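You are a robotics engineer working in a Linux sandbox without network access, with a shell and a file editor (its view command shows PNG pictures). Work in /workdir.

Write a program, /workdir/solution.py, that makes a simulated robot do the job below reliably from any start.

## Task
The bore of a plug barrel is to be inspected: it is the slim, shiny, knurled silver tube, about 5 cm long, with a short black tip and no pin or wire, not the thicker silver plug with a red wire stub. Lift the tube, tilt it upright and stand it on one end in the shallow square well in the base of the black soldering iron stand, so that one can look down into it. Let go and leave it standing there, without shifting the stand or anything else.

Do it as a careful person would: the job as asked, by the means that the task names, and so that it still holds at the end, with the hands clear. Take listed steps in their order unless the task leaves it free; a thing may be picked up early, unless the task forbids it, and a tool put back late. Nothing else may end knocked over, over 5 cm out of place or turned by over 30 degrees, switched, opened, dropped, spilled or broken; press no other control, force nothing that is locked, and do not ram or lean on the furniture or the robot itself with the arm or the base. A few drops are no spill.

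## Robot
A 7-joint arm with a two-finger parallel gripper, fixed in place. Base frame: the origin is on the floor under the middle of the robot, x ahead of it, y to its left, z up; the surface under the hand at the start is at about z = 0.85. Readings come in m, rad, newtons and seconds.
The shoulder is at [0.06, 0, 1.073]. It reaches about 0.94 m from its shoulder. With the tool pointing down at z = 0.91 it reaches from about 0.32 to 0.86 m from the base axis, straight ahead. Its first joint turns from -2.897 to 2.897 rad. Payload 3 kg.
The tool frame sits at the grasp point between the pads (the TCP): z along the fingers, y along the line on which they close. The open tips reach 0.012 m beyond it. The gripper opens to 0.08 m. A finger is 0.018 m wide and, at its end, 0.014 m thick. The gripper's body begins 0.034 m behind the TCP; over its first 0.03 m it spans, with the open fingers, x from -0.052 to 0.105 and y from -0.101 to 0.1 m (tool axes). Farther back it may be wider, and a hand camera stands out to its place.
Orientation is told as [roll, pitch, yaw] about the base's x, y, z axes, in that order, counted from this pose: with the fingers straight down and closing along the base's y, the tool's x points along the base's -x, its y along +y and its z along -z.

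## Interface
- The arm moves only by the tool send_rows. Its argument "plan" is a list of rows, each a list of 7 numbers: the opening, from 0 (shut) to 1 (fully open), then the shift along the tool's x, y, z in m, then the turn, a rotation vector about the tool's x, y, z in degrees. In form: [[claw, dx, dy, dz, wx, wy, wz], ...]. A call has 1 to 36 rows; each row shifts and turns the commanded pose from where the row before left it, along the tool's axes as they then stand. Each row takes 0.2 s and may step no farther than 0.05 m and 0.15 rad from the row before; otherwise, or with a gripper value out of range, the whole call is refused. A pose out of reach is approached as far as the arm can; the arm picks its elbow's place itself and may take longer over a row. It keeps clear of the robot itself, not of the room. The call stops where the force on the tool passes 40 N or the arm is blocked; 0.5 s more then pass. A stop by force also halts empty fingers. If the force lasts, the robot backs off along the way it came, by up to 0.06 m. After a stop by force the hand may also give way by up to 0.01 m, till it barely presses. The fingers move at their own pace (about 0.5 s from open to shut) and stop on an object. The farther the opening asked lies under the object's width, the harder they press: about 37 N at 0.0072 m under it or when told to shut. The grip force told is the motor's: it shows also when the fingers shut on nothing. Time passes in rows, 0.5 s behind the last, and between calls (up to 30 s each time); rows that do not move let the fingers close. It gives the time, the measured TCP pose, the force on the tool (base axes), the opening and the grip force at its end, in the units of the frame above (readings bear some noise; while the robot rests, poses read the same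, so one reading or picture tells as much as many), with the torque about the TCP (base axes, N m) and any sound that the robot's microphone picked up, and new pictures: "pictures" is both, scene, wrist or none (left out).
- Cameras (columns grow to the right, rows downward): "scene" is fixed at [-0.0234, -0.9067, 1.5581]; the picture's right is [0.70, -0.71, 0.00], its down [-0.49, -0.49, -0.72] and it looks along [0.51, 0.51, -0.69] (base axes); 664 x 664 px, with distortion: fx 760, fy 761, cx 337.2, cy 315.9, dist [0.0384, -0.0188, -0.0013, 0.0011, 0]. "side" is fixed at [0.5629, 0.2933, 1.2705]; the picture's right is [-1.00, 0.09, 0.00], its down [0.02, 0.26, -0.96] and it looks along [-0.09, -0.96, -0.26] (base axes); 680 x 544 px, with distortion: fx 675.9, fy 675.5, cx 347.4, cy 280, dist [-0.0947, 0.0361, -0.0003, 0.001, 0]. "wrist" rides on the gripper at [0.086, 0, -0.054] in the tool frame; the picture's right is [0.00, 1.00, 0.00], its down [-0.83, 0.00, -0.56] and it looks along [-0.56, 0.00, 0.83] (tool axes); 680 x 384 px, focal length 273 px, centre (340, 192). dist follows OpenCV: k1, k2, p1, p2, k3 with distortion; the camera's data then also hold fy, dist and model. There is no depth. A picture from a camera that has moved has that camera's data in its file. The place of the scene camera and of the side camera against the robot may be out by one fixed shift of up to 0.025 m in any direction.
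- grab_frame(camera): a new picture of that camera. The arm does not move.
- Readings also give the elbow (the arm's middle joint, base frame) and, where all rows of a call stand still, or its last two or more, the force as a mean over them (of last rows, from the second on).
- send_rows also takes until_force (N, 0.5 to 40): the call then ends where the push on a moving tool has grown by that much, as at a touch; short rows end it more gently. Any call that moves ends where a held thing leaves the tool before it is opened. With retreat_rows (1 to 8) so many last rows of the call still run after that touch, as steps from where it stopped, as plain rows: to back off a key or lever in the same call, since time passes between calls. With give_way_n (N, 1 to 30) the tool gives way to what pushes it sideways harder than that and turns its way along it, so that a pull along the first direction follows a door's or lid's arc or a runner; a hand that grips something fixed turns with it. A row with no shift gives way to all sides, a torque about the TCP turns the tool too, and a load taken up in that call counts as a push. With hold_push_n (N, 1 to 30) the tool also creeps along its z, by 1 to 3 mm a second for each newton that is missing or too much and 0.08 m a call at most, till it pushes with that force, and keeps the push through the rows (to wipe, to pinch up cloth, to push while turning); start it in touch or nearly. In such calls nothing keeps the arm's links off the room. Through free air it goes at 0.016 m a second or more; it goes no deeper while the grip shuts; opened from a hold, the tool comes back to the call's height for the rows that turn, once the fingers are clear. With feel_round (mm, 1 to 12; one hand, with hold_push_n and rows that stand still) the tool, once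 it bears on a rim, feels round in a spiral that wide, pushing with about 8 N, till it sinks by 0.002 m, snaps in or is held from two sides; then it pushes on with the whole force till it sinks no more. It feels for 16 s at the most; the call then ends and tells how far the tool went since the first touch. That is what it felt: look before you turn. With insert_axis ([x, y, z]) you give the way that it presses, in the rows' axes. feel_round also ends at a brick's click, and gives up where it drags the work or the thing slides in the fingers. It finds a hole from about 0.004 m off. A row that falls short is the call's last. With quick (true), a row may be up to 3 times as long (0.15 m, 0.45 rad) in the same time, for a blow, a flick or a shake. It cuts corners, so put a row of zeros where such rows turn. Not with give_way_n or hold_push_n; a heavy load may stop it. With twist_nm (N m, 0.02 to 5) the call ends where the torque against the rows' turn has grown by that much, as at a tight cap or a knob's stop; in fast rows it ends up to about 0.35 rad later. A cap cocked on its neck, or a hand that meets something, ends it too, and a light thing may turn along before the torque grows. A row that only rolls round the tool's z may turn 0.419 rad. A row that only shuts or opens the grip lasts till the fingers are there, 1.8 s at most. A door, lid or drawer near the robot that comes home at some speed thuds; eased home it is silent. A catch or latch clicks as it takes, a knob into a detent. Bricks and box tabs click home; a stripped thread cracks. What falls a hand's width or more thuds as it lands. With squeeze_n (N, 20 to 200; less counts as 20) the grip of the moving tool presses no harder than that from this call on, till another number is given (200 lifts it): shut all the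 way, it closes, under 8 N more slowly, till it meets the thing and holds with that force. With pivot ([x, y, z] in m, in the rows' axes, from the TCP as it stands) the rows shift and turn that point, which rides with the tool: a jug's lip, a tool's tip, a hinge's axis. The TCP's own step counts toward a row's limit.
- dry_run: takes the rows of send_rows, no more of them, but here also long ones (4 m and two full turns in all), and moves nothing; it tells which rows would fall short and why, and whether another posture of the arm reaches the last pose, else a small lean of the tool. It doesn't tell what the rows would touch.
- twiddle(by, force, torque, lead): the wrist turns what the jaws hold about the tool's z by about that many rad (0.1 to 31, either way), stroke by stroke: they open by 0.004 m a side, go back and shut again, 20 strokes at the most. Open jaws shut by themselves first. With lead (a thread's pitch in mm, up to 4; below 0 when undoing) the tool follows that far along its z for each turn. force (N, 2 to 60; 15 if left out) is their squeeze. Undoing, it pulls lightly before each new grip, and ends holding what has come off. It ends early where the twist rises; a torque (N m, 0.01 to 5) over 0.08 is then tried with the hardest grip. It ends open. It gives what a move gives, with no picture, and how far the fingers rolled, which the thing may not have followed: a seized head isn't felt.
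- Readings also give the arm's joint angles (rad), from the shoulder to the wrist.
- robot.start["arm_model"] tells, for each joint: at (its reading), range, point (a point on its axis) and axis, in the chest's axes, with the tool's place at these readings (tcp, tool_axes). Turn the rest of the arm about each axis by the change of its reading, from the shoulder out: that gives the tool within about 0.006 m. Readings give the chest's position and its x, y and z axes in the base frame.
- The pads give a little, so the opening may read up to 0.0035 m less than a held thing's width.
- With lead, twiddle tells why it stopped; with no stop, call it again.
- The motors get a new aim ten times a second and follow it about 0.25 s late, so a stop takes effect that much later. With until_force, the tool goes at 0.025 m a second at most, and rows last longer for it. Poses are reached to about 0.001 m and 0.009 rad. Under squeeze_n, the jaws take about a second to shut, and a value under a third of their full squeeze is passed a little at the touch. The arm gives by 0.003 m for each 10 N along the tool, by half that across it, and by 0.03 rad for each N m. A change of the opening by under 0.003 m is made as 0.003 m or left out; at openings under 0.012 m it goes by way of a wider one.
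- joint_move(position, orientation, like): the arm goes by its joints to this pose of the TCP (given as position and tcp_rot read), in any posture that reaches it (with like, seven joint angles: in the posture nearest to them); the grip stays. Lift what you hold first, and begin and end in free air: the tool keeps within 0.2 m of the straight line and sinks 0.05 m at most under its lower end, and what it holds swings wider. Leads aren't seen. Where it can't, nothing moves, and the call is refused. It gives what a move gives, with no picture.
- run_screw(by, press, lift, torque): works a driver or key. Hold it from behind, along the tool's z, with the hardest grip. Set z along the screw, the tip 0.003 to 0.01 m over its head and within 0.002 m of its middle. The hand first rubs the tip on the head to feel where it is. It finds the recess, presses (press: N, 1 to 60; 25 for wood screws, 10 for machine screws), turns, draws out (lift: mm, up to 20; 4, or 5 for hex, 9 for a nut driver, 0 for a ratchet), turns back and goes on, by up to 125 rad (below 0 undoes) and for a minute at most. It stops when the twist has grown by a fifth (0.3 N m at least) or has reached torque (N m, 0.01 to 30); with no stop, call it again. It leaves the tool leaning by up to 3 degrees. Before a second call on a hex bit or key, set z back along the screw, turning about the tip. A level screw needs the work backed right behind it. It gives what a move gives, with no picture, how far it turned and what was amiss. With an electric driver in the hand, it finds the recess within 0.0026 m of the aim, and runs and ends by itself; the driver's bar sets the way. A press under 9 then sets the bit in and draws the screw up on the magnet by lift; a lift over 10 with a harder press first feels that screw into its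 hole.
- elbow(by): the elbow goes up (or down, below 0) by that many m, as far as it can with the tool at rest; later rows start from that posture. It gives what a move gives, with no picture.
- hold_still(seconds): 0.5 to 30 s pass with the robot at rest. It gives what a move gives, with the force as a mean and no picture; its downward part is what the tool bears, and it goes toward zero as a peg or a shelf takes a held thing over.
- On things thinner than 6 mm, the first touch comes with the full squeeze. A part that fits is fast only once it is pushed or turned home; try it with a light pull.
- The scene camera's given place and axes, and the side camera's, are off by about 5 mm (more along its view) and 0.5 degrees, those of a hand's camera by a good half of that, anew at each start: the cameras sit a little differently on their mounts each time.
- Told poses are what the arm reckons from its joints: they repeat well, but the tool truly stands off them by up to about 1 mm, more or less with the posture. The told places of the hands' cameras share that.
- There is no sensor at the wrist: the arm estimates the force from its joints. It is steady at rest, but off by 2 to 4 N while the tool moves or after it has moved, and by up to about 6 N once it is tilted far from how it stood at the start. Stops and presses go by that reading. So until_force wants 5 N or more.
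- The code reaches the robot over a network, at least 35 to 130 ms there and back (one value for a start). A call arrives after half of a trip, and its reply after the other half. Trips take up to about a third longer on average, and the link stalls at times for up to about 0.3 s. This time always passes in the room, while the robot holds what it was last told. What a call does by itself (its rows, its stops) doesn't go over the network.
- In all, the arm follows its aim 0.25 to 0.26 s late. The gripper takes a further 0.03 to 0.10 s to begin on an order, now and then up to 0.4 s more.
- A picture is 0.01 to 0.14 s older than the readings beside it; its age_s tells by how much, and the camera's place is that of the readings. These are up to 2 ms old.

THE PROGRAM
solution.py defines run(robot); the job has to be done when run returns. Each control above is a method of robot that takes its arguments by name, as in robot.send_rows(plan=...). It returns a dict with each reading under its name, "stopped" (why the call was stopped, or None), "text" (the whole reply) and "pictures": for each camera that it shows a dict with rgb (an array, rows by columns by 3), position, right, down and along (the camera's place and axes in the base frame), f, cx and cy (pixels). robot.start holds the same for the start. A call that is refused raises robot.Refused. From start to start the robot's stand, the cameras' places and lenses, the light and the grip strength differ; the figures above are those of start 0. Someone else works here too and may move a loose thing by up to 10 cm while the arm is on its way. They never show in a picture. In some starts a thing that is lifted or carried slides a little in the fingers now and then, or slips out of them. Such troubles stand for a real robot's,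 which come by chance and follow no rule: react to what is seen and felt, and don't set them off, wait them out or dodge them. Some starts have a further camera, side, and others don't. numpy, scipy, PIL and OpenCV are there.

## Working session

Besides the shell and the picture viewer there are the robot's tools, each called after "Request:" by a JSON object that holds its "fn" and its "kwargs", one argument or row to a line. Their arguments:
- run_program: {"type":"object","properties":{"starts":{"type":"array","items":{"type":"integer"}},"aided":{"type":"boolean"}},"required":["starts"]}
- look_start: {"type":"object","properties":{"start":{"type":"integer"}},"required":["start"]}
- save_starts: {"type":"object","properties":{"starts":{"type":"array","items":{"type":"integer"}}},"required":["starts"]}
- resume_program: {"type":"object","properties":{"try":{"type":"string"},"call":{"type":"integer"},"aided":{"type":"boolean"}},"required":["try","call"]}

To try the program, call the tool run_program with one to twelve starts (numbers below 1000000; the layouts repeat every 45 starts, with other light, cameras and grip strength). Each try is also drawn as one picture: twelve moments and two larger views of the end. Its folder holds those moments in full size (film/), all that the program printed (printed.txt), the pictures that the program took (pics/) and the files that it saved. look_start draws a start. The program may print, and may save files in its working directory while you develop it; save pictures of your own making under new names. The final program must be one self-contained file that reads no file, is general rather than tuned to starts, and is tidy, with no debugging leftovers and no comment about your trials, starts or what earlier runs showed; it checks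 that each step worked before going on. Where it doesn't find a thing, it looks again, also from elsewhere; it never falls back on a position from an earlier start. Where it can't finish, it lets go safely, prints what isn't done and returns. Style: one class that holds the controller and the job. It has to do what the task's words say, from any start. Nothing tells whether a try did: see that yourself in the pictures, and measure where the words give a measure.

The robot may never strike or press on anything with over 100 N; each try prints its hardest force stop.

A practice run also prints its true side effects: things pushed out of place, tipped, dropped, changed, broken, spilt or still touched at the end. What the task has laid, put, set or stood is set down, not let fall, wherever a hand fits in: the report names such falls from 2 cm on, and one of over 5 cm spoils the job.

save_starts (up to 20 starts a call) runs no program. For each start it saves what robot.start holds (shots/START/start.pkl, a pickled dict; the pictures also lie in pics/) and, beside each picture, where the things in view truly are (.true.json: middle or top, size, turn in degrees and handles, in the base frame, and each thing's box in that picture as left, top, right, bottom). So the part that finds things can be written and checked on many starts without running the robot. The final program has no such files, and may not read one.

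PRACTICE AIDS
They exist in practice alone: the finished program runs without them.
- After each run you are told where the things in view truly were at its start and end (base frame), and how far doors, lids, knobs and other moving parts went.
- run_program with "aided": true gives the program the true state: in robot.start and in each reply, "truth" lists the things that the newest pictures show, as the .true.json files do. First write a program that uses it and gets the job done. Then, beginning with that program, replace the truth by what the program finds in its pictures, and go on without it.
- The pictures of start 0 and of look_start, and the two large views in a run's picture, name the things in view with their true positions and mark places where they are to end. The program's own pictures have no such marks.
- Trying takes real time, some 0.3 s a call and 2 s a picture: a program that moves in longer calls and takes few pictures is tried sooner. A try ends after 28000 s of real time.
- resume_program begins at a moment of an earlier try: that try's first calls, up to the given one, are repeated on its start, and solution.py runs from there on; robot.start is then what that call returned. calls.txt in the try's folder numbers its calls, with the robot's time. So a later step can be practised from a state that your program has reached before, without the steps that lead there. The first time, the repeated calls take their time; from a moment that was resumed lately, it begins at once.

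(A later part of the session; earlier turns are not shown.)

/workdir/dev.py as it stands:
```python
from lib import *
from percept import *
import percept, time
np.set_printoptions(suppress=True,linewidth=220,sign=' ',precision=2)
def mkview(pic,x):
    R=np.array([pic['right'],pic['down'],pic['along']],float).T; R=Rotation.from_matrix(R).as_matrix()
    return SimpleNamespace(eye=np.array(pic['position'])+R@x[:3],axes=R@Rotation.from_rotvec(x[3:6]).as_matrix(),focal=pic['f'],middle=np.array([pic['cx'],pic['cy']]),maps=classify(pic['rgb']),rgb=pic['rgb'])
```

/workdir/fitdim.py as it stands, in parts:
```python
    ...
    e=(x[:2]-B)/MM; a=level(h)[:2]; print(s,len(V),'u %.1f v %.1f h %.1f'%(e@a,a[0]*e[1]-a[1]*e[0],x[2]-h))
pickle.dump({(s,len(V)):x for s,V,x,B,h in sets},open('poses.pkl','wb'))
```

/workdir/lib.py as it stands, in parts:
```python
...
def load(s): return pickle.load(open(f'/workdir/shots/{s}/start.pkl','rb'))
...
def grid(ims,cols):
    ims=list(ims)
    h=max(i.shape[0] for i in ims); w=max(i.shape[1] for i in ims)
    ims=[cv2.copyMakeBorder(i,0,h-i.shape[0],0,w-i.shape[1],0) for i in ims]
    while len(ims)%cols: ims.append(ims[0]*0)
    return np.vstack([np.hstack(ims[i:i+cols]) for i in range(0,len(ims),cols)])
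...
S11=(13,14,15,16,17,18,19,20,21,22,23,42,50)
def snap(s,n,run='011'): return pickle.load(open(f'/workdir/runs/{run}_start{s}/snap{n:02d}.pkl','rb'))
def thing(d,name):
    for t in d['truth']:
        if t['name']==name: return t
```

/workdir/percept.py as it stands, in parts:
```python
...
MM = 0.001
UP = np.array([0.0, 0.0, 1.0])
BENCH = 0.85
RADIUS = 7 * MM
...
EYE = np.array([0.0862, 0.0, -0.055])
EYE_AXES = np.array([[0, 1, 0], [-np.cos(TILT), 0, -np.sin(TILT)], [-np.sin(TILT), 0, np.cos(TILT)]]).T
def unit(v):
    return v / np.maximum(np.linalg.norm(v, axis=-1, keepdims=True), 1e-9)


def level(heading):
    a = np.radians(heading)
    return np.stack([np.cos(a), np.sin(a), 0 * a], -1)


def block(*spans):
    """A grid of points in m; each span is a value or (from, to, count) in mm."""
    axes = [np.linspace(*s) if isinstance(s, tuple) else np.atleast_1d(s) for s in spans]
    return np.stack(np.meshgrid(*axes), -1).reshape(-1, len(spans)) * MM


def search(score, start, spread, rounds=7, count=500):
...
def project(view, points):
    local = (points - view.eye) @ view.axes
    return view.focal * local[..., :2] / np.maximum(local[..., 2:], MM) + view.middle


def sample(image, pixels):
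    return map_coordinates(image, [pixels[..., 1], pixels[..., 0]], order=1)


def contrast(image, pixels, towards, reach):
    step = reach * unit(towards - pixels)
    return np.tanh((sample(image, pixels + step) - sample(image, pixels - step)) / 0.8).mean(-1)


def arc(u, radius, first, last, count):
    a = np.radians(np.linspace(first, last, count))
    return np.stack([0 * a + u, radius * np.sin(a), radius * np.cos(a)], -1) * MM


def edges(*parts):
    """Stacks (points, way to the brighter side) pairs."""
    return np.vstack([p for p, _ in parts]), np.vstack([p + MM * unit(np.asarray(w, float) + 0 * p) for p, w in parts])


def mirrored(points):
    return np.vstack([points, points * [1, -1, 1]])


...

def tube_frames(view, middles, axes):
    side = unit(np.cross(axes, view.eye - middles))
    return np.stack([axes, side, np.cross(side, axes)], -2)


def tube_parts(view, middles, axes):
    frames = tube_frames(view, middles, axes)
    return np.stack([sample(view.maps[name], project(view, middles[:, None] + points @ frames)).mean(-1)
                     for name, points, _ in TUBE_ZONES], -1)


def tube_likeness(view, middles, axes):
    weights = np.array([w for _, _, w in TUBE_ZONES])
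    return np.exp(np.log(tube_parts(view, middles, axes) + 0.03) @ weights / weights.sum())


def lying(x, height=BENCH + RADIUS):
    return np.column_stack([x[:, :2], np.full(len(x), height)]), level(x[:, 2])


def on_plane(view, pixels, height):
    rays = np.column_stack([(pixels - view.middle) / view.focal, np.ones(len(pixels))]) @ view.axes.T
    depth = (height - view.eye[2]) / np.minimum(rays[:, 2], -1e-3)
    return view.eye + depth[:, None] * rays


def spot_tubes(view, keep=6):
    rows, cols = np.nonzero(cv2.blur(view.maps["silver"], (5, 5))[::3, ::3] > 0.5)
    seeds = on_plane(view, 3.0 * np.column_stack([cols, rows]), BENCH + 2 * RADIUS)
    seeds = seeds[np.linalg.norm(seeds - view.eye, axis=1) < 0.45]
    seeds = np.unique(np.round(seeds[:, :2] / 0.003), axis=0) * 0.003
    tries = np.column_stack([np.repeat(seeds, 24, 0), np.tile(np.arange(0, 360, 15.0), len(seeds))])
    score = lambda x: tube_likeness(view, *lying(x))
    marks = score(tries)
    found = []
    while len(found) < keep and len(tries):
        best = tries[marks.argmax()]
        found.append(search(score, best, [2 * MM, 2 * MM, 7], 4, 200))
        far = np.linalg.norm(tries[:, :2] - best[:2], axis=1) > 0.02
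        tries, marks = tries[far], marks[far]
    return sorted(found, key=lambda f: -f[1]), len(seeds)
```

```bash
cd /workdir && python3 - <<'E'
s=open('percept.py').read()
a=s.index('def mirrored'); b=s.index('def tube_frames')
s=s[:a]+'''PAD_EDGES = edges(
    (block(8.6, 49.4, (-4, 5.5, 8)), [0, 1, 0]),
    (block((-7.5, 6.5, 8), 48.1, -5.4), [0, 1, 0]),
    (block(-8.6, (41, 47.5, 8), -5.4), [-1, 0, 0]),
    (block(-8.6, 40, (-5, -1, 4)), [0, -1, 0]),
    (block(7.6, (41.5, 47.5, 8), 10.7), [0, 0, 1]))


def fit_mount(pictures):
    shade = np.log(np.max([p["rgb"] for p in pictures], 0).mean(-1) + 40)
    focal, middle = pictures[0]["f"], [pictures[0]["cx"], pictures[0]["cy"]]
    outline = (np.array([np.vstack([p, p * [1, -1, 1]]) for p in PAD_EDGES]) - EYE) @ EYE_AXES

    def score(x, reach):
        local = (outline[:, None] - x[:, None, :3]) @ Rotation.from_euler("z", x[:, 3]).as_matrix()
        return contrast(shade, *(focal * local[..., :2] / local[..., 2:] + middle), reach)

    tries = block((-12, 12, 17), (-12, 12, 17), (-22, 22, 23), 0)
    mount = tries[score(tries, 4).argmax()]
    mount, _ = search(lambda x: score(x, 2.5), mount, [MM, MM, 2 * MM, 0.005], 4)
    return search(lambda x: score(x, 1), mount, [0.4 * MM, 0.4 * MM, MM, 0.005])


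TUBE_ZONES = (
    ("silver", block((-9.5, 6, 6), (-4.5, 4.5, 4), 5.5), 1.5),
    ("grey", block((-21, -13, 4), (-2.5, 2.5, 3), 5.5), 1.0),
    ("black", block((13, 22, 5), (-2.5, 2.5, 3), 3), 1.5),
    ("wood", block((-20, 20, 9), 9.5, 0), 0.6),
    ("wood", block((-20, 20, 9), -9.5, 0), 0.6),
    ("wood", block((-40, -34, 3), (-2, 2, 2), 0), 0.6),
    ("wood", block((33, 39, 3), (-2, 2, 2), 0), 0.6))
BORE = arc(-23.8, 4.7, 0, 337.5, 16)
TIP_END = arc(23.8, 4.7, -60, 60, 7)
TUBE_EDGES = edges(
    (BORE, BORE * [0, 1, 1]),
    (block((-9, 3, 5), 6.6, 0), [0, -1, 0]),
    (block((-9, 3, 5), -6.6, 0), [0, 1, 0]),
    (arc(8.8, 6.7, -60, 60, 9), [-1, 0, 0]),
    (block((14, 22, 4), 4.9, 0), [0, 1, 0]),
    (block((14, 22, 4), -4.9, 0), [0, -1, 0]),
    (TIP_END, TIP_END * [0.13, 1, 0.5]))


'''+s[b:]
s=s.replace('def lying','''def tube_outline(view, middles, axes, reach=1.2):
    frames = tube_frames(view, middles, axes)
    return contrast(view.maps["shade"], *(project(view, middles[:, None] + p @ frames) for p in TUBE_EDGES), reach)


def lying''')
open('percept.py','w').write(s)
s=open('dev.py').read().replace("Rotation.from_rotvec(x[3:6])","Rotation.from_euler('z',x[3])")
open('dev.py','w').write(s)
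E
cat > t.py <<'E'
from dev import *
M={}
for s in S11:
    t0=time.time(); M[s],m=fit_mount([snap(s,n)['pic'] for n in (0,1,2)]); t1=time.time()-t0
    m1=fit_mount([snap(s,n)['pic'] for n in (1,)])
    print(s,M[s]*1000,round(m,2),round(t1,1),(m1[0]-M[s])*1000,round(m1[1],2))
pickle.dump(M,open('mount.pkl','wb'))
E={}
for s in S11:
    o=f'{s:2}'
    for n in (5,6,7,12,13):
        d=snap(s,n); v=mkview(d['pic'],M[s]); b=thing(d,'knurled plug barrel')
        h=b['yaw']-96 if n<12 else np.degrees(np.arctan2(*v.axes[[1,0],2]))
        x,m=search(lambda x:tube_outline(v,*lying(x)),[*b['centre'][:2],h],[1.5*MM,1.5*MM,3])
        e=(x[:2]-b['centre'][:2])/MM; a=level(h)[:2]; r=(e@a,a[0]*e[1]-a[1]*e[0],x[2]-h,m); E.setdefault(n,[]).append(r)
        o+=' |%5.1f%5.1f%5.1f %.2f'%r
    print(o)
for n in E: print(n,np.mean(E[n],0),np.std(E[n],0))
E
time python3 t.py
```

```text
13 [ 0.25  1.42  7.81  5.3 ] 0.7 0.2 [-0.02 -0.01  0.02 -0.27] 0.61
14 [ 1.67 -1.15 -0.37 -3.71] 0.66 0.2 [-0.02  0.01  0.04 -0.23] 0.65
15 [ 0.41 -1.15 -1.14 -8.83] 0.71 0.2 [ 4.38 -2.54 -6.4  14.15] 0.28
16 [ 0.2  -0.54 -1.86  6.16] 0.6 0.2 [ 0.01 -0.01  0.02 -0.16] 0.48
17 [ 0.41 -0.76  1.88  2.55] 0.62 0.2 [-0.06  0.12  0.19 -1.33] 0.45
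18 [-0.61 -0.5  -3.18  3.44] 0.54 0.2 [ -0.3   -0.85  -0.45 -15.74] 0.4
19 [ 1.42 -4.09  9.06 -0.14] 0.6 0.2 [-0.05  0.03  0.08 -0.04] 0.45
20 [-0.05  1.97 -1.03 -1.69] 0.65 0.2 [ 0.    0.03  0.06 -0.08] 0.63
21 [-3.58  2.56 -2.93 -3.91] 0.7 0.2 [-0.2  -0.13  0.08 -4.15] 0.61
22 [ 0.59 -2.82  0.16 -4.54] 0.7 0.2 [ 0.    0.02  0.08 -0.01] 0.71
23 [ 0.85  1.68 -0.71 -0.68] 0.66 0.2 [ 0.08  0.09  0.04  1.39] 0.52
42 [-0.86  0.53  7.07  0.72] 0.71 0.2 [-0.01  0.04  0.06 -0.25] 0.65
50 [ 2.06  2.    1.45  1.5 ] 0.7 0.2 [-0.08 -0.04 -0.   -1.33] 0.6
13 | -1.4 -1.4 -0.8 0.65 | -1.4 -1.0 -0.7 0.67 | -1.3 -1.3 -0.9 0.62 |  0.1  0.2 -0.1 0.64 |  0.5  0.5  1.2 0.54
14 |  1.5 -0.3 -0.4 0.60 | -0.6  0.3  0.2 0.62 | -0.9  0.2 -0.1 0.55 | -1.1 -1.1 -0.1 0.66 | -0.8 -0.6  0.4 0.54
15 | -0.5  0.0 -0.1 0.64 | -0.9 -0.6  0.4 0.67 | -0.8 -0.9  0.7 0.59 |  0.1 -0.5 -0.8 0.67 |  1.4 -0.2 -0.2 0.56
16 | -0.9  0.1  0.1 0.61 | -0.6 -0.1 -0.1 0.62 | -1.1  0.1 -0.2 0.57 | -1.0  0.3  0.2 0.66 | -1.5  1.2  0.3 0.54
17 | -1.8  0.2 -0.1 0.54 | -1.9 -0.8 -0.4 0.55 | -2.4 -0.6 -0.1 0.45 | -1.1  0.3  0.3 0.62 |  0.9  0.8 -0.3 0.53
18 | -0.1  0.8  0.1 0.51 | -0.1  0.4 -0.4 0.54 |  0.2  0.8 -0.4 0.52 | -2.3 -0.0 -0.7 0.57 | -2.6  0.1 -0.7 0.42
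19 | -0.3  0.2 -0.3 0.59 |  0.3  0.6  0.2 0.64 |  0.5  0.4  0.1 0.55 | -0.1  0.4  0.3 0.63 | -1.2  0.0  1.1 0.48
20 | -0.8  0.2 -0.2 0.65 | -0.9  0.3 -0.0 0.66 | -1.1 -0.0  0.2 0.62 | -0.7 -0.6  1.5 0.65 |  0.1 -0.7  1.1 0.50
21 | -1.8 -0.8 -0.3 0.62 | -2.1 -1.2  0.3 0.63 | -2.5 -1.3  0.3 0.54 | -1.3  0.2  0.6 0.69 |  1.1  0.3  0.1 0.57
22 | -1.1  0.1 -0.1 0.66 | -0.9 -0.1  0.3 0.68 | -1.7 -0.3 -0.0 0.63 | -0.3 -0.4  0.0 0.67 | -0.3 -0.2  0.4 0.54
23 |  0.4  1.0 -0.3 0.62 | -0.0  1.3 -0.3 0.67 |  0.2  1.3 -0.2 0.61 | -0.6 -0.8 -0.2 0.65 | -0.5 -0.6 -0.5 0.51
42 | -0.6 -0.5 -0.0 0.65 | -0.3 -0.8  0.4 0.65 | -0.6 -0.7 -0.2 0.61 | -0.2  0.5  0.4 0.67 |  0.4  0.2 -0.6 0.55
50 | -1.7  0.1  0.2 0.66 | -2.0 -0.4 -0.1 0.70 | -2.2  0.3 -0.4 0.64 |  0.4 -0.9  1.1 0.67 |  1.2 -0.8  1.8 0.57
5 [-0.7  -0.02 -0.16  0.62] [ 0.91  0.61  0.25  0.04]
6 [-0.88 -0.17 -0.03  0.64] [ 0.76  0.71  0.34  0.05]
7 [-1.06 -0.16 -0.1   0.58] [ 0.95  0.76  0.37  0.05]
12 [-0.63 -0.18  0.18  0.65] [ 0.71  0.53  0.61  0.03]
13 [-0.09  0.01  0.31  0.53] [ 1.15  0.58  0.77  0.04]
real	0m8.702s
user	0m8.229s
sys	0m0.422s
```

```bash
cd /workdir && cat > t.py <<'E'
from dev import *
M=pickle.load(open('mount.pkl','rb')); PO=pickle.load(open('poses.pkl','rb'))
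T=[];F=[];ims=[]
for s in S11:
    for n in (0,1,2,3,5,6,12):
        d=snap(s,n); v=mkview(d['pic'],M[s]); x0=PO[s,3 if n<12 else 2]; C,k=spot_tubes(v,4)
        for x,m in C:
            z=tube_parts(v,*lying(x[None]))[0]; x2,o=search(lambda x:tube_outline(v,*lying(x)),x,[1*MM,1*MM,3],4,200)
            true=np.linalg.norm(x[:2]-x0[:2])<0.006 and abs((x[2]-x0[2]+180)%360-180)<20
            (T if true else F).append((m,o,s,n,z,x[:2]-x0[:2],v if m>0.6 else None,x))
            if not true and m>0.6: 
                u=project(v,lying(x[None])[0])[0]; k=int(0.04*272/np.linalg.norm(v.eye-lying(x[None])[0][0]))
                im=cv2.resize(cv2.getRectSubPix(np.ascontiguousarray(v.rgb[:,:,::-1]),(2*k,2*k),(float(u[0]),float(u[1]))),(150,150)); cv2.putText(im,f'{s}/{n} {m:.2f} {o:.2f}',(0,12),0,0.45,(0,255,255)); ims.append((m,im))
            (T if true else F)[-1]=(T if true else F)[-1][:6]
T.sort(key=lambda t:t[0]);F.sort(key=lambda t:-t[0])
print(len(T))
for t in T[:14]: print('T %.2f %.2f'%t[:2],*t[2:5],t[5]*1000)
for t in F[:14]: print('F %.2f %.2f'%t[:2],*t[2:6])
print(np.mean([t[4] for t in T],0), max(f[1] for f in F), min(t[1] for t in T))
ims.sort(key=lambda t:-t[0]); cv2.imwrite('v/a.png',grid([i for _,i in ims[::3][:48]],12))
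E
time python3 t.py
```

```text
55
T 0.71 0.44 16 2 [ 0.76  0.88  0.72  0.34  0.39  0.8   0.8 ] [-0.89  0.07]
T 0.74 0.42 19 2 [ 0.8   0.87  0.78  0.4   0.35  0.87  0.87] [ 1.96  1.83]
T 0.76 0.68 21 0 [ 0.65  0.64  0.95  0.65  0.63  0.94  0.63] [ 1.06  0.2 ]
T 0.76 0.47 18 2 [ 0.78  0.89  0.77  0.44  0.46  0.96  0.78] [ 0.43 -0.44]
T 0.76 0.66 15 0 [ 0.8   0.61  0.93  0.68  0.56  0.91  0.5 ] [ 0.5  -0.16]
T 0.77 0.69 21 12 [ 0.57  0.62  0.96  0.94  0.42  0.98  0.97] [-0.06  0.88]
T 0.78 0.44 18 1 [ 0.78  0.7   0.65  0.94  0.62  0.89  0.83] [-1.05 -1.37]
T 0.78 0.62 21 5 [ 0.66  0.69  0.98  0.65  0.69  0.78  0.69] [ 1.81 -0.67]
T 0.79 0.62 17 12 [ 0.68  0.48  0.92  0.98  0.58  0.97  0.99] [-0.98 -0.75]
T 0.79 0.52 17 2 [ 0.82  0.87  0.89  0.39  0.46  0.97  0.83] [-0.73 -1.49]
T 0.79 0.71 42 0 [ 0.75  0.68  0.95  0.76  0.51  0.94  0.65] [ 0.95 -0.43]
T 0.79 0.64 13 12 [ 0.71  0.6   0.95  0.97  0.39  0.99  0.91] [-1.62 -1.06]
T 0.79 0.62 20 1 [ 0.67  0.67  0.86  0.89  0.67  0.83  0.85] [-2.01  1.04]
T 0.80 0.59 16 1 [ 0.79  0.64  0.79  0.91  0.59  0.95  0.75] [-2.08 -0.15]
F 0.78 0.30 50 0 [ 0.84  0.94  0.91  0.41  0.7   0.53  0.67] [-0.02  0.02]
F 0.78 0.16 14 6 [ 0.74  0.97  0.76  0.49  0.83  0.71  0.71] [ 0.01  0.03]
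F 0.77 0.25 23 3 [ 0.62  0.83  0.84  0.87  0.94  0.9   0.4 ] [-0.29 -0.37]
F 0.77 0.24 19 3 [ 0.71  0.89  0.74  0.82  0.79  0.9   0.41] [-0.29 -0.37]
F 0.77 0.33 22 3 [ 0.67  0.85  0.78  0.75  0.95  0.81  0.45] [-0.29 -0.37]
F 0.76 0.22 17 2 [ 0.79  0.9   0.89  0.3   0.69  0.78  0.64] [ 0.01  0.03]
F 0.76 0.16 23 6 [ 0.69  0.95  0.72  0.48  0.75  0.82  0.73] [ 0.01  0.03]
F 0.76 0.15 18 6 [ 0.67  0.97  0.76  0.43  0.85  0.78  0.72] [ 0.01  0.03]
F 0.76 0.27 15 3 [ 0.7   0.77  0.77  0.77  0.94  0.79  0.45] [-0.29 -0.37]
F 0.76 0.34 19 2 [ 0.7   0.79  0.75  0.98  0.91  0.65  0.43] [-0.29 -0.37]
F 0.76 0.26 23 2 [ 0.59  0.74  0.78  0.99  0.98  0.93  0.41] [-0.29 -0.37]
F 0.76 0.18 17 6 [ 0.73  0.97  0.79  0.46  0.64  0.74  0.62] [ 0.01  0.03]
F 0.75 0.25 16 3 [ 0.68  0.85  0.69  0.79  0.89  0.89  0.44] [-0.29 -0.37]
F 0.75 0.17 20 6 [ 0.61  0.96  0.74  0.45  0.83  0.9   0.73] [ 0.01  0.03]
[ 0.77  0.78  0.93  0.82  0.58  0.93  0.79] 0.40473852 0.41932204
real	0m26.328s
user	0m26.486s
sys	0m1.800s
```

View /workdir/v/a.png

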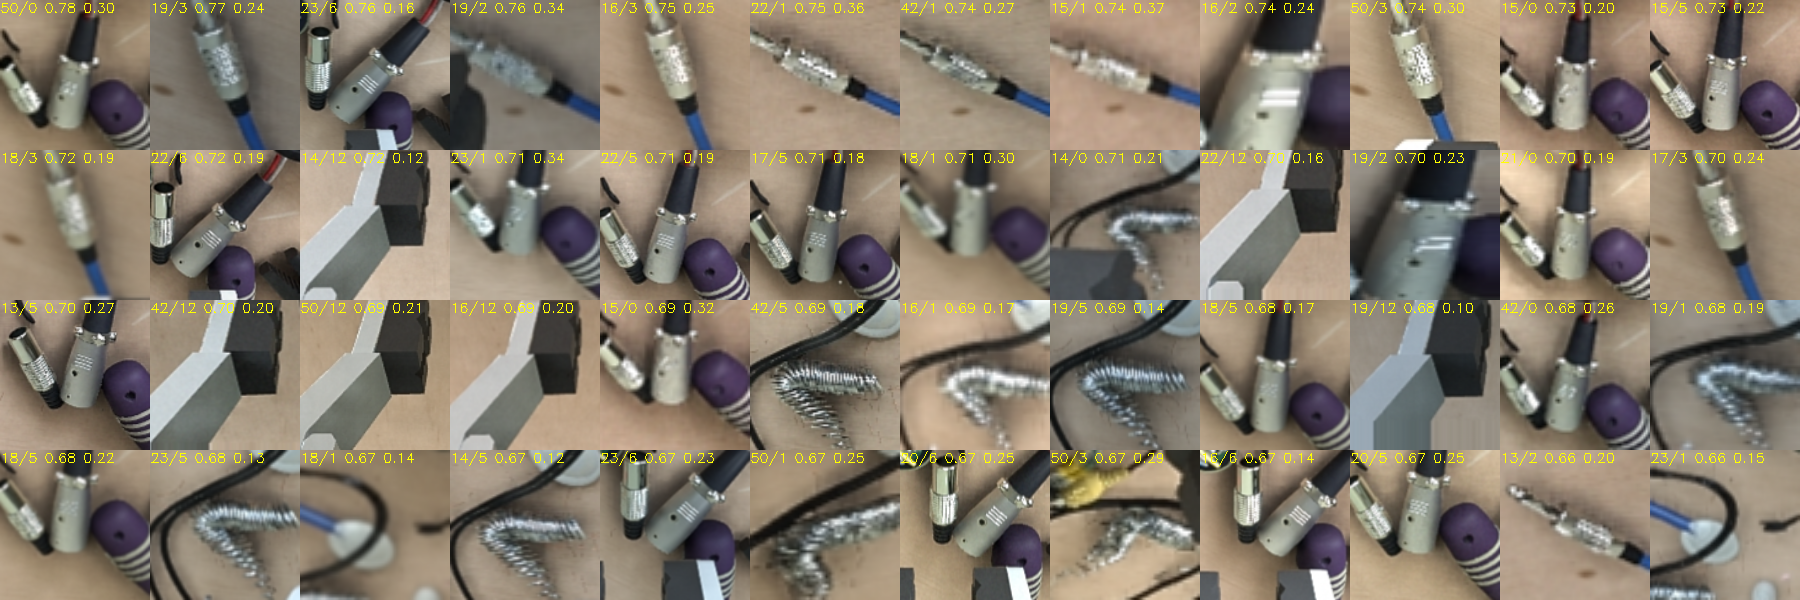

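```bash
cd /workdir && python3 - <<'E'
s=open('percept.py').read()
a=s.index('def contrast'); b=s.index('def arc')
s=s[:a]+'''def contrast(image, pixels, towards, reach):
    step = reach * unit(towards - pixels)
    return np.tanh((sample(image, pixels + step) - sample(image, pixels - step)) / 0.8)


'''+s[b:]
s=s.replace("+ middle), reach)","+ middle), reach).mean(-1)")
a=s.index('def tube_outline'); b=s.index('def lying')
s=s[:a]+'''def tube_outline(view, middles, axes, reach=1.2):
    frames = tube_frames(view, middles, axes)
    marks = contrast(view.maps["shade"], *(project(view, middles[:, None] + p @ frames) for p in TUBE_EDGES), reach)
    weights = np.ones_like(marks)
    weights[:, :len(BORE)] = np.clip((unit(middles - view.eye) * axes).sum(-1, keepdims=True) / 0.4, 0, 1)
    return (marks * weights).sum(-1) / weights.sum(-1)


'''+s[b:]
a=s.index('def spot_tubes')
s=s[:a]+'''def best_apart(score, seeds, headings, gap, keep):
    tries = np.column_stack([np.repeat(seeds, headings, 0), np.tile(np.arange(headings) * 360 / headings, len(seeds))])
    marks = score(tries) if len(tries) else []
    for _ in range(keep):
        if not len(tries):
            return
        best = tries[marks.argmax()]
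        yield best
        other = (np.linalg.norm(tries[:, :2] - best[:2], axis=1) > gap) | (np.cos(np.radians(tries[:, 2] - best[2])) < 0)
        tries, marks = tries[other], marks[other]


def seeds_of(view, name, height, spacing):
    rows, cols = np.nonzero(cv2.blur(view.maps[name], (5, 5))[::3, ::3] > 0.45)
    seeds = on_plane(view, 3.0 * np.column_stack([cols, rows]), height)
    seeds = seeds[np.linalg.norm(seeds - view.eye, axis=1) < 0.45]
    return np.unique(np.round(seeds[:, :2] / spacing), axis=0) * spacing


def fit_tube(view, guess):
    pose, _ = search(lambda x: tube_likeness(view, *lying(x)), guess, [2 * MM, 2 * MM, 7], 4, 200)
    pose, outline = search(lambda x: tube_outline(view, *lying(x)), pose, [1.2 * MM, 1.2 * MM, 3], 6, 250)
    return pose, outline * tube_likeness(view, *lying(pose[None]))[0]


def spot_tubes(view):
    seeds = seeds_of(view, "silver", BENCH + 2 * RADIUS, 3 * MM)
    guesses = best_apart(lambda x: tube_likeness(view, *lying(x)), seeds, 24, 0.015, 10)
    return sorted((fit_tube(view, guess) for guess in guesses), key=lambda f: -f[1])


BASE_TOP = 21
STAND_ZONES = (
    ("black", np.vstack([block(-32, (-36, 36, 7), BASE_TOP), block((-25, 85, 9), [-37, 37], BASE_TOP)]), 2.0),
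    ("black", block((33, 85, 5), [-28, -18, 18, 28], BASE_TOP), 1.0),
    ("slate", block((-10, 22, 5), (-22, 22, 6), 11), 1.0),
    ("silver", block((50, 57, 3), (-3, 5, 3), 24), 0.7))
STAND_SIDES = (
    (block(-37, (-36, 36, 14), 0), [-1, 0, 0]),
    (block((-28, 70, 12), 42.5, 0), [0, 1, 0]),
    (block((-28, 70, 12), -42.5, 0), [0, -1, 0]))


def stand_points(x, points):
    ahead = level(x[:, 2])
    frames = np.stack([ahead, np.cross(UP, ahead), UP + 0 * ahead], -2)
    return np.column_stack([x[:, :2], np.full(len(x), BENCH)])[:, None] + points @ frames


def stand_sides(view, x, margin):
    for points, out in STAND_SIDES:
        edge, beyond = stand_points(x, points), stand_points(x, points + margin * np.array(out))
        lift = (((view.eye - edge) * (beyond - edge)).sum(-1, keepdims=True) < 0) * BASE_TOP * MM * UP
        yield project(view, edge + lift), project(view, beyond + lift)


def stand_parts(view, x):
    parts = [sample(view.maps[name], project(view, stand_points(x, points))) for name, points, _ in STAND_ZONES]
    parts += [sample(view.maps["wood"], beyond) for _, beyond in stand_sides(view, x, 9 * MM)]
    return np.stack([p.mean(-1) for p in parts], -1)


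def stand_likeness(view, x):
    weights = np.array([w for _, _, w in STAND_ZONES] + [0.6] * len(STAND_SIDES))
    return np.exp(np.log(stand_parts(view, x) + 0.03) @ weights / weights.sum())


def stand_outline(view, x):
    return np.mean([contrast(view.maps["shade"], *side, 2.5).mean(-1) for side in stand_sides(view, x, MM)], 0)


def fit_stand(view, guess):
    pose, _ = search(lambda x: stand_likeness(view, x), guess, [5 * MM, 5 * MM, 6], 4, 200)
    pose, outline = search(lambda x: stand_outline(view, x), pose, [2.5 * MM, 2.5 * MM, 2], 6, 250)
    return pose, outline * stand_likeness(view, pose[None])[0]


def spot_stands(view):
    seeds = seeds_of(view, "black", BENCH + 0.011, 8 * MM)
    guesses = best_apart(lambda x: stand_likeness(view, x), seeds, 30, 0.04, 3)
    return sorted((fit_stand(view, guess) for guess in guesses), key=lambda f: -f[1])
'''
open('percept.py','w').write(s)
E
cat > t.py <<'E'
from dev import *
M=pickle.load(open('mount.pkl','rb')); PO=pickle.load(open('poses.pkl','rb'))
T=[];F=[];t0=time.time();k=0
for s in S11:
    w=thing(snap(s,3),'iron stand sponge well'); x0=np.r_[w['top'][:2],w['yaw']-180]
    for n in (0,1,2,3,4,17,21,22):
        d=snap(s,n); v=mkview(d['pic'],M[s]); C=spot_stands(v); k+=1; hit=False
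        for x,m in C:
            true=np.linalg.norm(x[:2]-x0[:2])<0.012 and abs((x[2]-x0[2]+180)%360-180)<10
            e=(x-x0); a=level(x0[2])[:2]; e=np.array([e[:2]@a/MM,(a[0]*e[1]-a[1]*e[0])/MM,(e[2]+180)%360-180])
            if true and hit: continue
            (T if true else F).append((m,s,n,stand_parts(v,x[None])[0],e)); hit|=true
        u=project(v,np.array(w['top']))
        if not hit and 0<u[0]<680 and 0<u[1]<384: print('miss',s,n,u)
print((time.time()-t0)/k)
T.sort(key=lambda t:t[0]);F.sort(key=lambda t:-t[0])
print(len(T))
for t in T[:20]: print('T %.2f'%t[0],*t[1:])
for t in F[:8]: print('F %.2f'%t[0],*t[1:])
for n in (0,1,2,3,4,17,21,22):
    e=[np.r_[t[4],t[0],t[3]] for t in T if t[2]==n]
    if e: print(n,len(e),np.mean(e,0),np.std(e,0)[:4])
E
time python3 t.py
```

```text
miss 13 4 [ 340.28  307.04]
miss 14 4 [ 338.9   312.05]
miss 15 0 [  13.11  192.51]
miss 15 4 [ 339.44  319.33]
miss 16 4 [ 341.13  306.21]
miss 17 4 [ 340.09  313.63]
miss 18 4 [ 339.9   318.77]
miss 19 4 [ 338.09  311.32]
miss 20 4 [ 338.82  310.72]
miss 21 0 [  11.49  189.67]
miss 21 4 [ 342.2   316.31]
miss 22 4 [ 339.71  310.15]
miss 23 4 [ 339.46  312.39]
miss 42 4 [ 340.01  303.4 ]
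miss 50 0 [  15.23  161.02]
miss 50 4 [ 339.1   301.65]
0.36338419639147246
65
T 0.33 42 3 [ 0.97  0.99  0.68  0.3   0.97  0.96  0.44] [-3.31 -1.03 -0.51]
T 0.37 13 3 [ 0.96  0.97  0.62  0.42  0.98  0.96  0.45] [-7.12 -2.87 -0.53]
T 0.38 18 21 [ 0.96  0.98  0.54  0.15  0.67  0.98  0.69] [10.07  1.73 -0.22]
T 0.39 16 21 [ 0.95  0.97  0.56  0.09  0.59  0.96  0.63] [11.29  0.87 -0.1 ]
T 0.42 21 21 [ 0.97  0.98  0.48  0.25  0.68  0.95  0.35] [ 5.94 -0.47 -0.53]
T 0.43 15 21 [ 0.96  0.97  0.5   0.33  0.65  0.97  0.53] [ 8.56 -0.35  0.07]
T 0.43 17 21 [ 0.97  0.99  0.54  0.39  0.66  0.97  0.52] [ 6.01  0.47 -0.17]
T 0.44 17 3 [ 0.97  0.99  0.72  0.2   0.98  0.97  0.41] [ 3.16 -0.87 -0.22]
T 0.44 42 21 [ 0.95  0.97  0.51  0.26  0.67  0.95  0.41] [ 6.68  0.38  0.45]
T 0.44 17 22 [ 0.98  0.99  0.51  0.42  0.97  0.96  0.34] [ 6.98  0.81 -0.23]
T 0.44 50 21 [ 0.96  0.97  0.51  0.32  0.65  0.98  0.59] [ 5.62 -0.16 -0.19]
T 0.44 13 21 [ 0.97  0.97  0.51  0.22  0.68  0.94  0.49] [ 8.33  0.05  0.18]
T 0.44 14 21 [ 0.98  0.98  0.55  0.16  0.66  0.96  0.51] [ 9.38  0.93  0.18]
T 0.44 15 22 [ 0.96  0.98  0.43  0.29  0.94  0.97  0.42] [ 7.07 -2.14 -0.13]
T 0.44 42 22 [ 0.97  0.99  0.56  0.29  0.97  0.95  0.37] [ 5.63 -0.04 -0.22]
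T 0.45 21 17 [ 0.96  0.97  0.64  0.22  0.97  0.96  0.34] [ 6.11 -0.39 -0.2 ]
T 0.45 42 17 [ 0.94  0.97  0.7   0.26  0.96  0.95  0.35] [ 5.7   0.65 -0.01]
T 0.45 19 22 [ 0.97  0.99  0.59  0.27  0.94  0.94  0.61] [ 7.59  0.09 -0.11]
T 0.45 21 22 [ 0.98  0.99  0.5   0.23  0.98  0.95  0.32] [ 6.3  -3.32 -0.3 ]
T 0.45 23 21 [ 0.96  0.99  0.58  0.14  0.63  0.97  0.7 ] [ 10.37   1.4    0.08]
F 0.34 23 22 [ 0.98  0.94  0.46  0.43  0.12  0.62  0.95] [  56.52    1.74  178.69]
F 0.33 23 21 [ 0.98  0.91  0.44  0.22  0.07  0.7   0.88] [  64.48    1.27 -179.4 ]
F 0.31 19 22 [ 0.97  0.91  0.5   0.36  0.1   0.6   0.94] [  56.71    0.44 -179.57]
F 0.29 22 21 [ 0.95  0.87  0.35  0.17  0.12  0.56  0.93] [  58.94   -0.95 -179.76]
F 0.29 21 22 [ 0.98  0.88  0.33  0.32  0.13  0.33  0.88] [ 57.86  -1.39 178.59]
F 0.29 50 21 [ 0.96  0.91  0.3   0.21  0.07  0.57  0.89] [ 63.18  -0.45 179.72]
F 0.28 17 22 [ 0.98  0.91  0.35  0.4   0.1   0.33  0.96] [  57.99    0.27  179.34]
F 0.28 13 21 [ 0.96  0.92  0.39  0.1   0.08  0.47  0.86] [  65.25    0.22 -179.95]
1 6 [ 5.02 -1.07 -0.11  0.54  0.97  0.95  0.74  0.28  0.98  0.97  0.76] [ 0.68  1.07  0.23  0.03]
2 7 [ 5.08  0.03 -0.01  0.56  0.94  0.91  0.74  0.35  0.97  0.96  0.81] [ 1.18  1.91  0.36  0.03]
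3 13 [ 2.9  -0.57 -0.26  0.48  0.96  0.99  0.7   0.29  0.98  0.96  0.48] [ 3.78  1.08  0.33  0.06]
17 13 [ 5.97  0.61 -0.13  0.48  0.95  0.98  0.69  0.34  0.96  0.97  0.52] [ 0.56  0.98  0.28  0.02]
21 13 [ 8.24  0.4  -0.02  0.43  0.96  0.98  0.54  0.23  0.65  0.96  0.58] [ 1.86  0.79  0.23  0.03]
22 13 [ 6.77 -0.35 -0.12  0.46  0.97  0.99  0.53  0.3   0.96  0.96  0.47] [ 0.6   1.39  0.18  0.02]
real	0m38.175s
user	0m36.717s
sys	0m1.619s
```

```bash
cd /workdir && cat > t2.py <<'E'
from dev import *
M=pickle.load(open('mount.pkl','rb')); PO=pickle.load(open('poses.pkl','rb'))
T=[];F=[];t0=time.time();k=0
for s in S11:
    for n in (0,1,2,3,4,5,6,7,12,13):
        d=snap(s,n); v=mkview(d['pic'],M[s]); x0=PO[s,3 if n<12 else 2]; C=spot_tubes(v); k+=1; hit=False
        for x,m in C:
            true=np.linalg.norm(x[:2]-x0[:2])<0.006 and abs((x[2]-x0[2]+180)%360-180)<20
            e=(x-x0)/[MM,MM,1]; e[2]=(e[2]+180)%360-180
            if true and hit: continue
            (T if true else F).append((m,s,n,tube_parts(v,*lying(x[None]))[0],e)); hit|=true
        u=project(v,lying(x0[None])[0])[0]
        if not hit and 0<u[0]<680 and 0<u[1]<384 and n not in(3,4): print('miss',s,n,u)
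print((time.time()-t0)/k)
T.sort(key=lambda t:t[0]);F.sort(key=lambda t:-t[0])
print(len(T))
for t in T[:16]: print('T %.2f'%t[0],*t[1:])
for t in F[:12]: print('F %.2f'%t[0],*t[1:])
for n in (0,1,2,3,4,5,6,7,12,13):
    e=[np.r_[t[4],t[0],t[3]] for t in T if t[2]==n]
    if e: print(n,len(e),np.mean(e,0),np.std(e,0)[:4],'min %.2f'%min(k[3] for k in e),'false max %.2f'%max(t[0] for t in F if t[2]==n))
E
time python3 t2.py
```

```text
0.40443139993227445
83
T 0.22 20 2 [ 0.76  0.78  0.67  0.29  0.22  0.73  0.45] [-0.51  3.66 -4.99]
T 0.28 19 13 [ 0.71  0.37  0.32  0.98  0.77  0.94  0.42] [ 0.44  1.    0.58]
T 0.29 18 13 [ 0.71  0.7   0.35  0.98  0.81  0.97  0.82] [ 0.21  0.23 -0.4 ]
T 0.30 19 2 [ 0.8   0.69  0.68  0.4   0.36  0.97  0.89] [ 0.2   0.81  0.11]
T 0.30 16 2 [ 0.74  0.78  0.66  0.37  0.32  0.98  0.78] [-2.56 -0.68  0.33]
T 0.31 17 13 [ 0.5   0.33  0.51  0.97  0.52  0.97  0.57] [-1.03 -1.09 -0.91]
T 0.31 15 13 [ 0.46  0.38  0.52  0.97  0.58  0.96  0.35] [-0.66 -0.78  0.43]
T 0.32 22 13 [ 0.62  0.49  0.42  0.97  0.7   0.97  0.3 ] [-0.01 -0.03  0.2 ]
T 0.33 18 1 [ 0.77  0.73  0.62  0.93  0.64  0.71  0.74] [-1.85 -0.83  0.42]
T 0.33 13 13 [ 0.56  0.54  0.5   0.98  0.52  0.97  0.45] [-0.22 -0.31  0.37]
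T 0.34 14 13 [ 0.65  0.6   0.38  0.98  0.61  0.98  0.61] [-0.09 -0.1  -0.04]
T 0.34 21 13 [ 0.56  0.45  0.47  0.93  0.6   0.98  0.47] [-1.57 -1.29 -1.15]
T 0.34 18 2 [ 0.78  0.88  0.67  0.36  0.47  0.92  0.83] [-1.48 -0.34 -1.81]
T 0.35 16 13 [ 0.69  0.53  0.35  0.97  0.73  0.97  0.76] [ 0.34  0.23 -0.29]
T 0.35 17 1 [ 0.77  0.49  0.67  0.96  0.58  0.66  0.65] [-1.35  0.2  -1.11]
T 0.35 17 7 [ 0.89  0.69  0.77  0.65  0.44  0.91  0.84] [-0.35 -0.17 -0.07]
F 0.29 15 7 [ 0.79  0.52  0.47  0.51  0.66  0.86  0.87] [ -2.72   0.04 178.92]
F 0.27 21 13 [ 0.54  0.25  0.63  0.6   0.93  0.61  0.98] [ -1.69  -1.35 178.77]
F 0.25 50 0 [ 0.83  0.92  0.95  0.32  0.8   0.    0.29] [-21.63  22.83 151.41]
F 0.25 13 1 [ 0.69  0.9   0.77  0.31  0.18  0.94  0.74] [ 11.4   14.84 -56.6 ]
F 0.25 21 0 [ 0.71  0.85  0.72  0.32  0.23  0.97  0.74] [ 13.22  16.93 -56.67]
F 0.24 21 6 [ 0.73  0.48  0.53  0.54  0.55  0.57  0.87] [ -3.9    0.41 178.44]
F 0.24 42 7 [ 0.72  0.49  0.65  0.49  0.58  0.73  0.82] [ -4.13  -3.17 177.19]
F 0.24 50 0 [ 0.7   0.92  0.81  0.35  0.15  0.95  0.8 ] [ -3.66  21.19 -57.21]
F 0.24 21 7 [ 0.74  0.53  0.5   0.54  0.48  0.79  0.81] [ -2.83   0.48 179.02]
F 0.24 17 7 [ 0.83  0.62  0.46  0.44  0.61  0.79  0.89] [ -2.91  -0.16 178.32]
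F 0.24 22 0 [ 0.62  0.94  0.88  0.32  0.16  0.92  0.87] [ 11.83  15.56 -56.91]
F 0.24 23 1 [ 0.88  0.95  0.91  0.35  0.8   0.    0.36] [   1.62   28.56  143.83]
0 6 [-0.13  0.1  -0.    0.54  0.75  0.69  0.92  0.76  0.6   0.92  0.67] [ 0.72  0.59  0.59  0.04] min 0.49 false max 0.25
1 7 [-1.08 -0.43  0.14  0.44  0.77  0.7   0.77  0.9   0.63  0.77  0.71] [ 1.    0.81  0.54  0.07] min 0.33 false max 0.25
2 5 [-1.33  0.55 -1.67  0.31  0.79  0.79  0.7   0.35  0.36  0.89  0.76] [ 1.04  1.65  1.91  0.06] min 0.22 false max 0.22
5 13 [ 0.16  0.01 -0.05  0.51  0.79  0.74  0.97  0.78  0.63  0.94  0.72] [ 0.63  0.36  0.26  0.04] min 0.44 false max 0.22
6 13 [-0.   -0.09  0.08  0.51  0.77  0.77  0.91  0.76  0.53  0.93  0.7 ] [ 0.24  0.23  0.28  0.04] min 0.43 false max 0.24
7 13 [-0.2  -0.09 -0.02  0.43  0.8   0.66  0.71  0.7   0.48  0.92  0.83] [ 0.22  0.12  0.32  0.04] min 0.35 false max 0.29
12 13 [-0.09  0.31 -0.34  0.53  0.69  0.67  0.9   0.97  0.58  0.98  0.97] [ 0.21  0.19  0.28  0.03] min 0.47 false max 0.23
13 13 [-0.25 -0.24 -0.2   0.33  0.63  0.54  0.44  0.97  0.67  0.97  0.53] [ 0.54  0.59  0.56  0.03] min 0.28 false max 0.27
real	0m52.947s
user	0m53.237s
sys	0m2.082s
```

```bash
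cd /workdir && for s in 13 14 15 16 17 18 19 20 21 22 23 42 50; do echo -n "$s: "; grep -E '^(8|9|10|11|12|14|15|16|17|18|19|21) ' runs/011_start$s/log.txt | python3 -c "
import sys,re
o=''
for l in sys.stdin:
    m=re.match(r'(\d+) \w+ \[.*?\] t(\d+) \[(.*?)\] (\S+)',l)
    if m: v=[float(x) for x in m[3].split()]; o+=f' {m[1]}:t{m[2]}({v[0]:.0f},{v[2]:.0f})'
print(o)"; done
cat > t.py <<'E'
from dev import *
ims=[]
for s in S11:
    for n in (14,16,17):
        d=snap(s,n); im=cv2.resize(d['pic']['rgb'][230:330,305:375,::-1],None,fx=2.8,fy=2.8,interpolation=cv2.INTER_CUBIC); b=thing(d,'knurled plug barrel')
        im=np.uint8(255*(im/255.)**0.7)
        cv2.putText(im,f'{s}/{n} {b and b["tilt"]}',(0,12),0,0.45,(0,255,255)); ims.append(im)
cv2.imwrite('v/a.png',grid(ims,9))
E
python3 t.py
```

```text
13:  8:t90(-17,9) 9:t90(-17,9) 10:t91(-16,10) 11:t91(-17,10) 12:t90(-16,43) 14:t90(-3,12) 15:t90(-2,13) 16:t180(-3,13) 17:t180(-3,13) 18:t180(-3,13) 19:t180(-3,13) 21:t180(-3,63)
14:  8:t90(-18,9) 9:t90(-19,9) 10:t90(-19,9) 11:t90(-18,9) 12:t90(-20,43) 14:t90(-2,12) 15:t90(-3,13) 16:t180(-2,12) 17:t180(-3,12) 18:t180(-3,12) 19:t180(-3,12) 21:t180(-3,61)
15:  8:t90(-19,8) 9:t90(-19,8) 10:t90(-19,9) 11:t90(-19,9) 12:t90(-19,43) 14:t90(-3,12) 15:t90(-4,13) 16:t179(-3,12) 17:t176(-4,13) 18:t176(-4,13) 19:t176(-4,13) 21:t180(-5,60)
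16:  8:t90(-19,9) 9:t90(-19,9) 10:t90(-19,9) 11:t90(-18,9) 12:t90(-18,43) 14:t90(-3,12) 15:t90(-4,12) 16:t180(-4,12) 17:t179(-3,12) 18:t179(-3,12) 19:t179(-3,12) 21:t180(-3,62)
17:  8:t90(-19,8) 9:t90(-19,7) 10:t89(-18,7) 11:t90(-19,8) 12:t90(-18,43) 14:t90(-3,12) 15:t90(-3,13) 16:t180(-4,13) 17:t180(-5,13) 18:t180(-5,13) 19:t180(-5,13) 21:t180(-5,62)
18:  8:t90(-18,9) 9:t90(-19,9) 10:t90(-19,9) 11:t90(-20,9) 12:t90(-21,43) 14:t90(-3,12) 15:t90(-3,12) 16:t180(-3,11) 17:t180(-2,11) 18:t180(-2,11) 19:t180(-1,11) 21:t180(-1,61)
19:  8:t90(-18,10) 9:t90(-19,10) 10:t91(-19,9) 11:t90(-20,9) 12:t90(-20,43) 14:t90(-4,12) 15:t90(-3,12) 16:t180(-3,11) 17:t180(-3,11) 18:t180(-3,11) 19:t180(-3,11) 21:t180(-3,60)
20:  8:t90(-19,9) 9:t90(-20,9) 10:t90(-19,8) 11:t90(-19,9) 12:t90(-18,43) 14:t91(-3,12) 15:t91(-4,12) 16:t179(-4,13) 17:t180(-4,14) 18:t180(-4,12) 19:t180(-4,12) 21:t180(-4,62)
21:  8:t90(-19,7) 9:t90(-20,7) 10:t90(-18,9) 11:t90(-19,8) 12:t90(-18,43) 14:t90(-3,12) 15:t90(-3,12) 16:t180(-4,13) 17:t180(-3,13) 18:t180(-4,13) 19:t180(-4,13) 21:t180(-4,62)
22:  8:t90(-19,9) 9:t90(-18,9) 10:t90(-20,9) 11:t90(-19,8) 12:t90(-19,43) 14:t90(-4,12) 15:t95(-3,13) 16:t175(-3,14) 17:t175(-4,14) 18:t175(-3,15) 19:t175(-3,15) 21:t180(-2,66)
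23:  8:t90(-18,9) 9:t91(-18,10) 10:t90(-20,9) 11:t90(-19,9) 12:t90(-20,42) 14:t90(-3,12) 15:t90(-3,12) 16:t180(-4,11) 17:t179(-5,12) 18:t179(-5,11) 19:t179(-4,11) 21:t180(-4,61)
42:  8:t91(-19,9) 9:t91(-19,9) 10:t91(-19,9) 11:t90(-19,9) 12:t90(-19,43) 14:t90(-3,12) 15:t90(-3,13) 16:t180(-2,12) 17:t179(-2,13) 18:t179(-1,13) 19:t180(-2,12) 21:t180(-2,62)
50:  8:t90(-19,9) 9:t89(-19,10) 10:t89(-19,9) 11:t90(-19,8) 12:t90(-20,43) 14:t91(-3,13) 15:t91(-4,14) 16:t179(-4,13) 17:t179(-3,13) 18:t179(-4,14) 19:t179(-4,13) 21:t180(-3,63)
```

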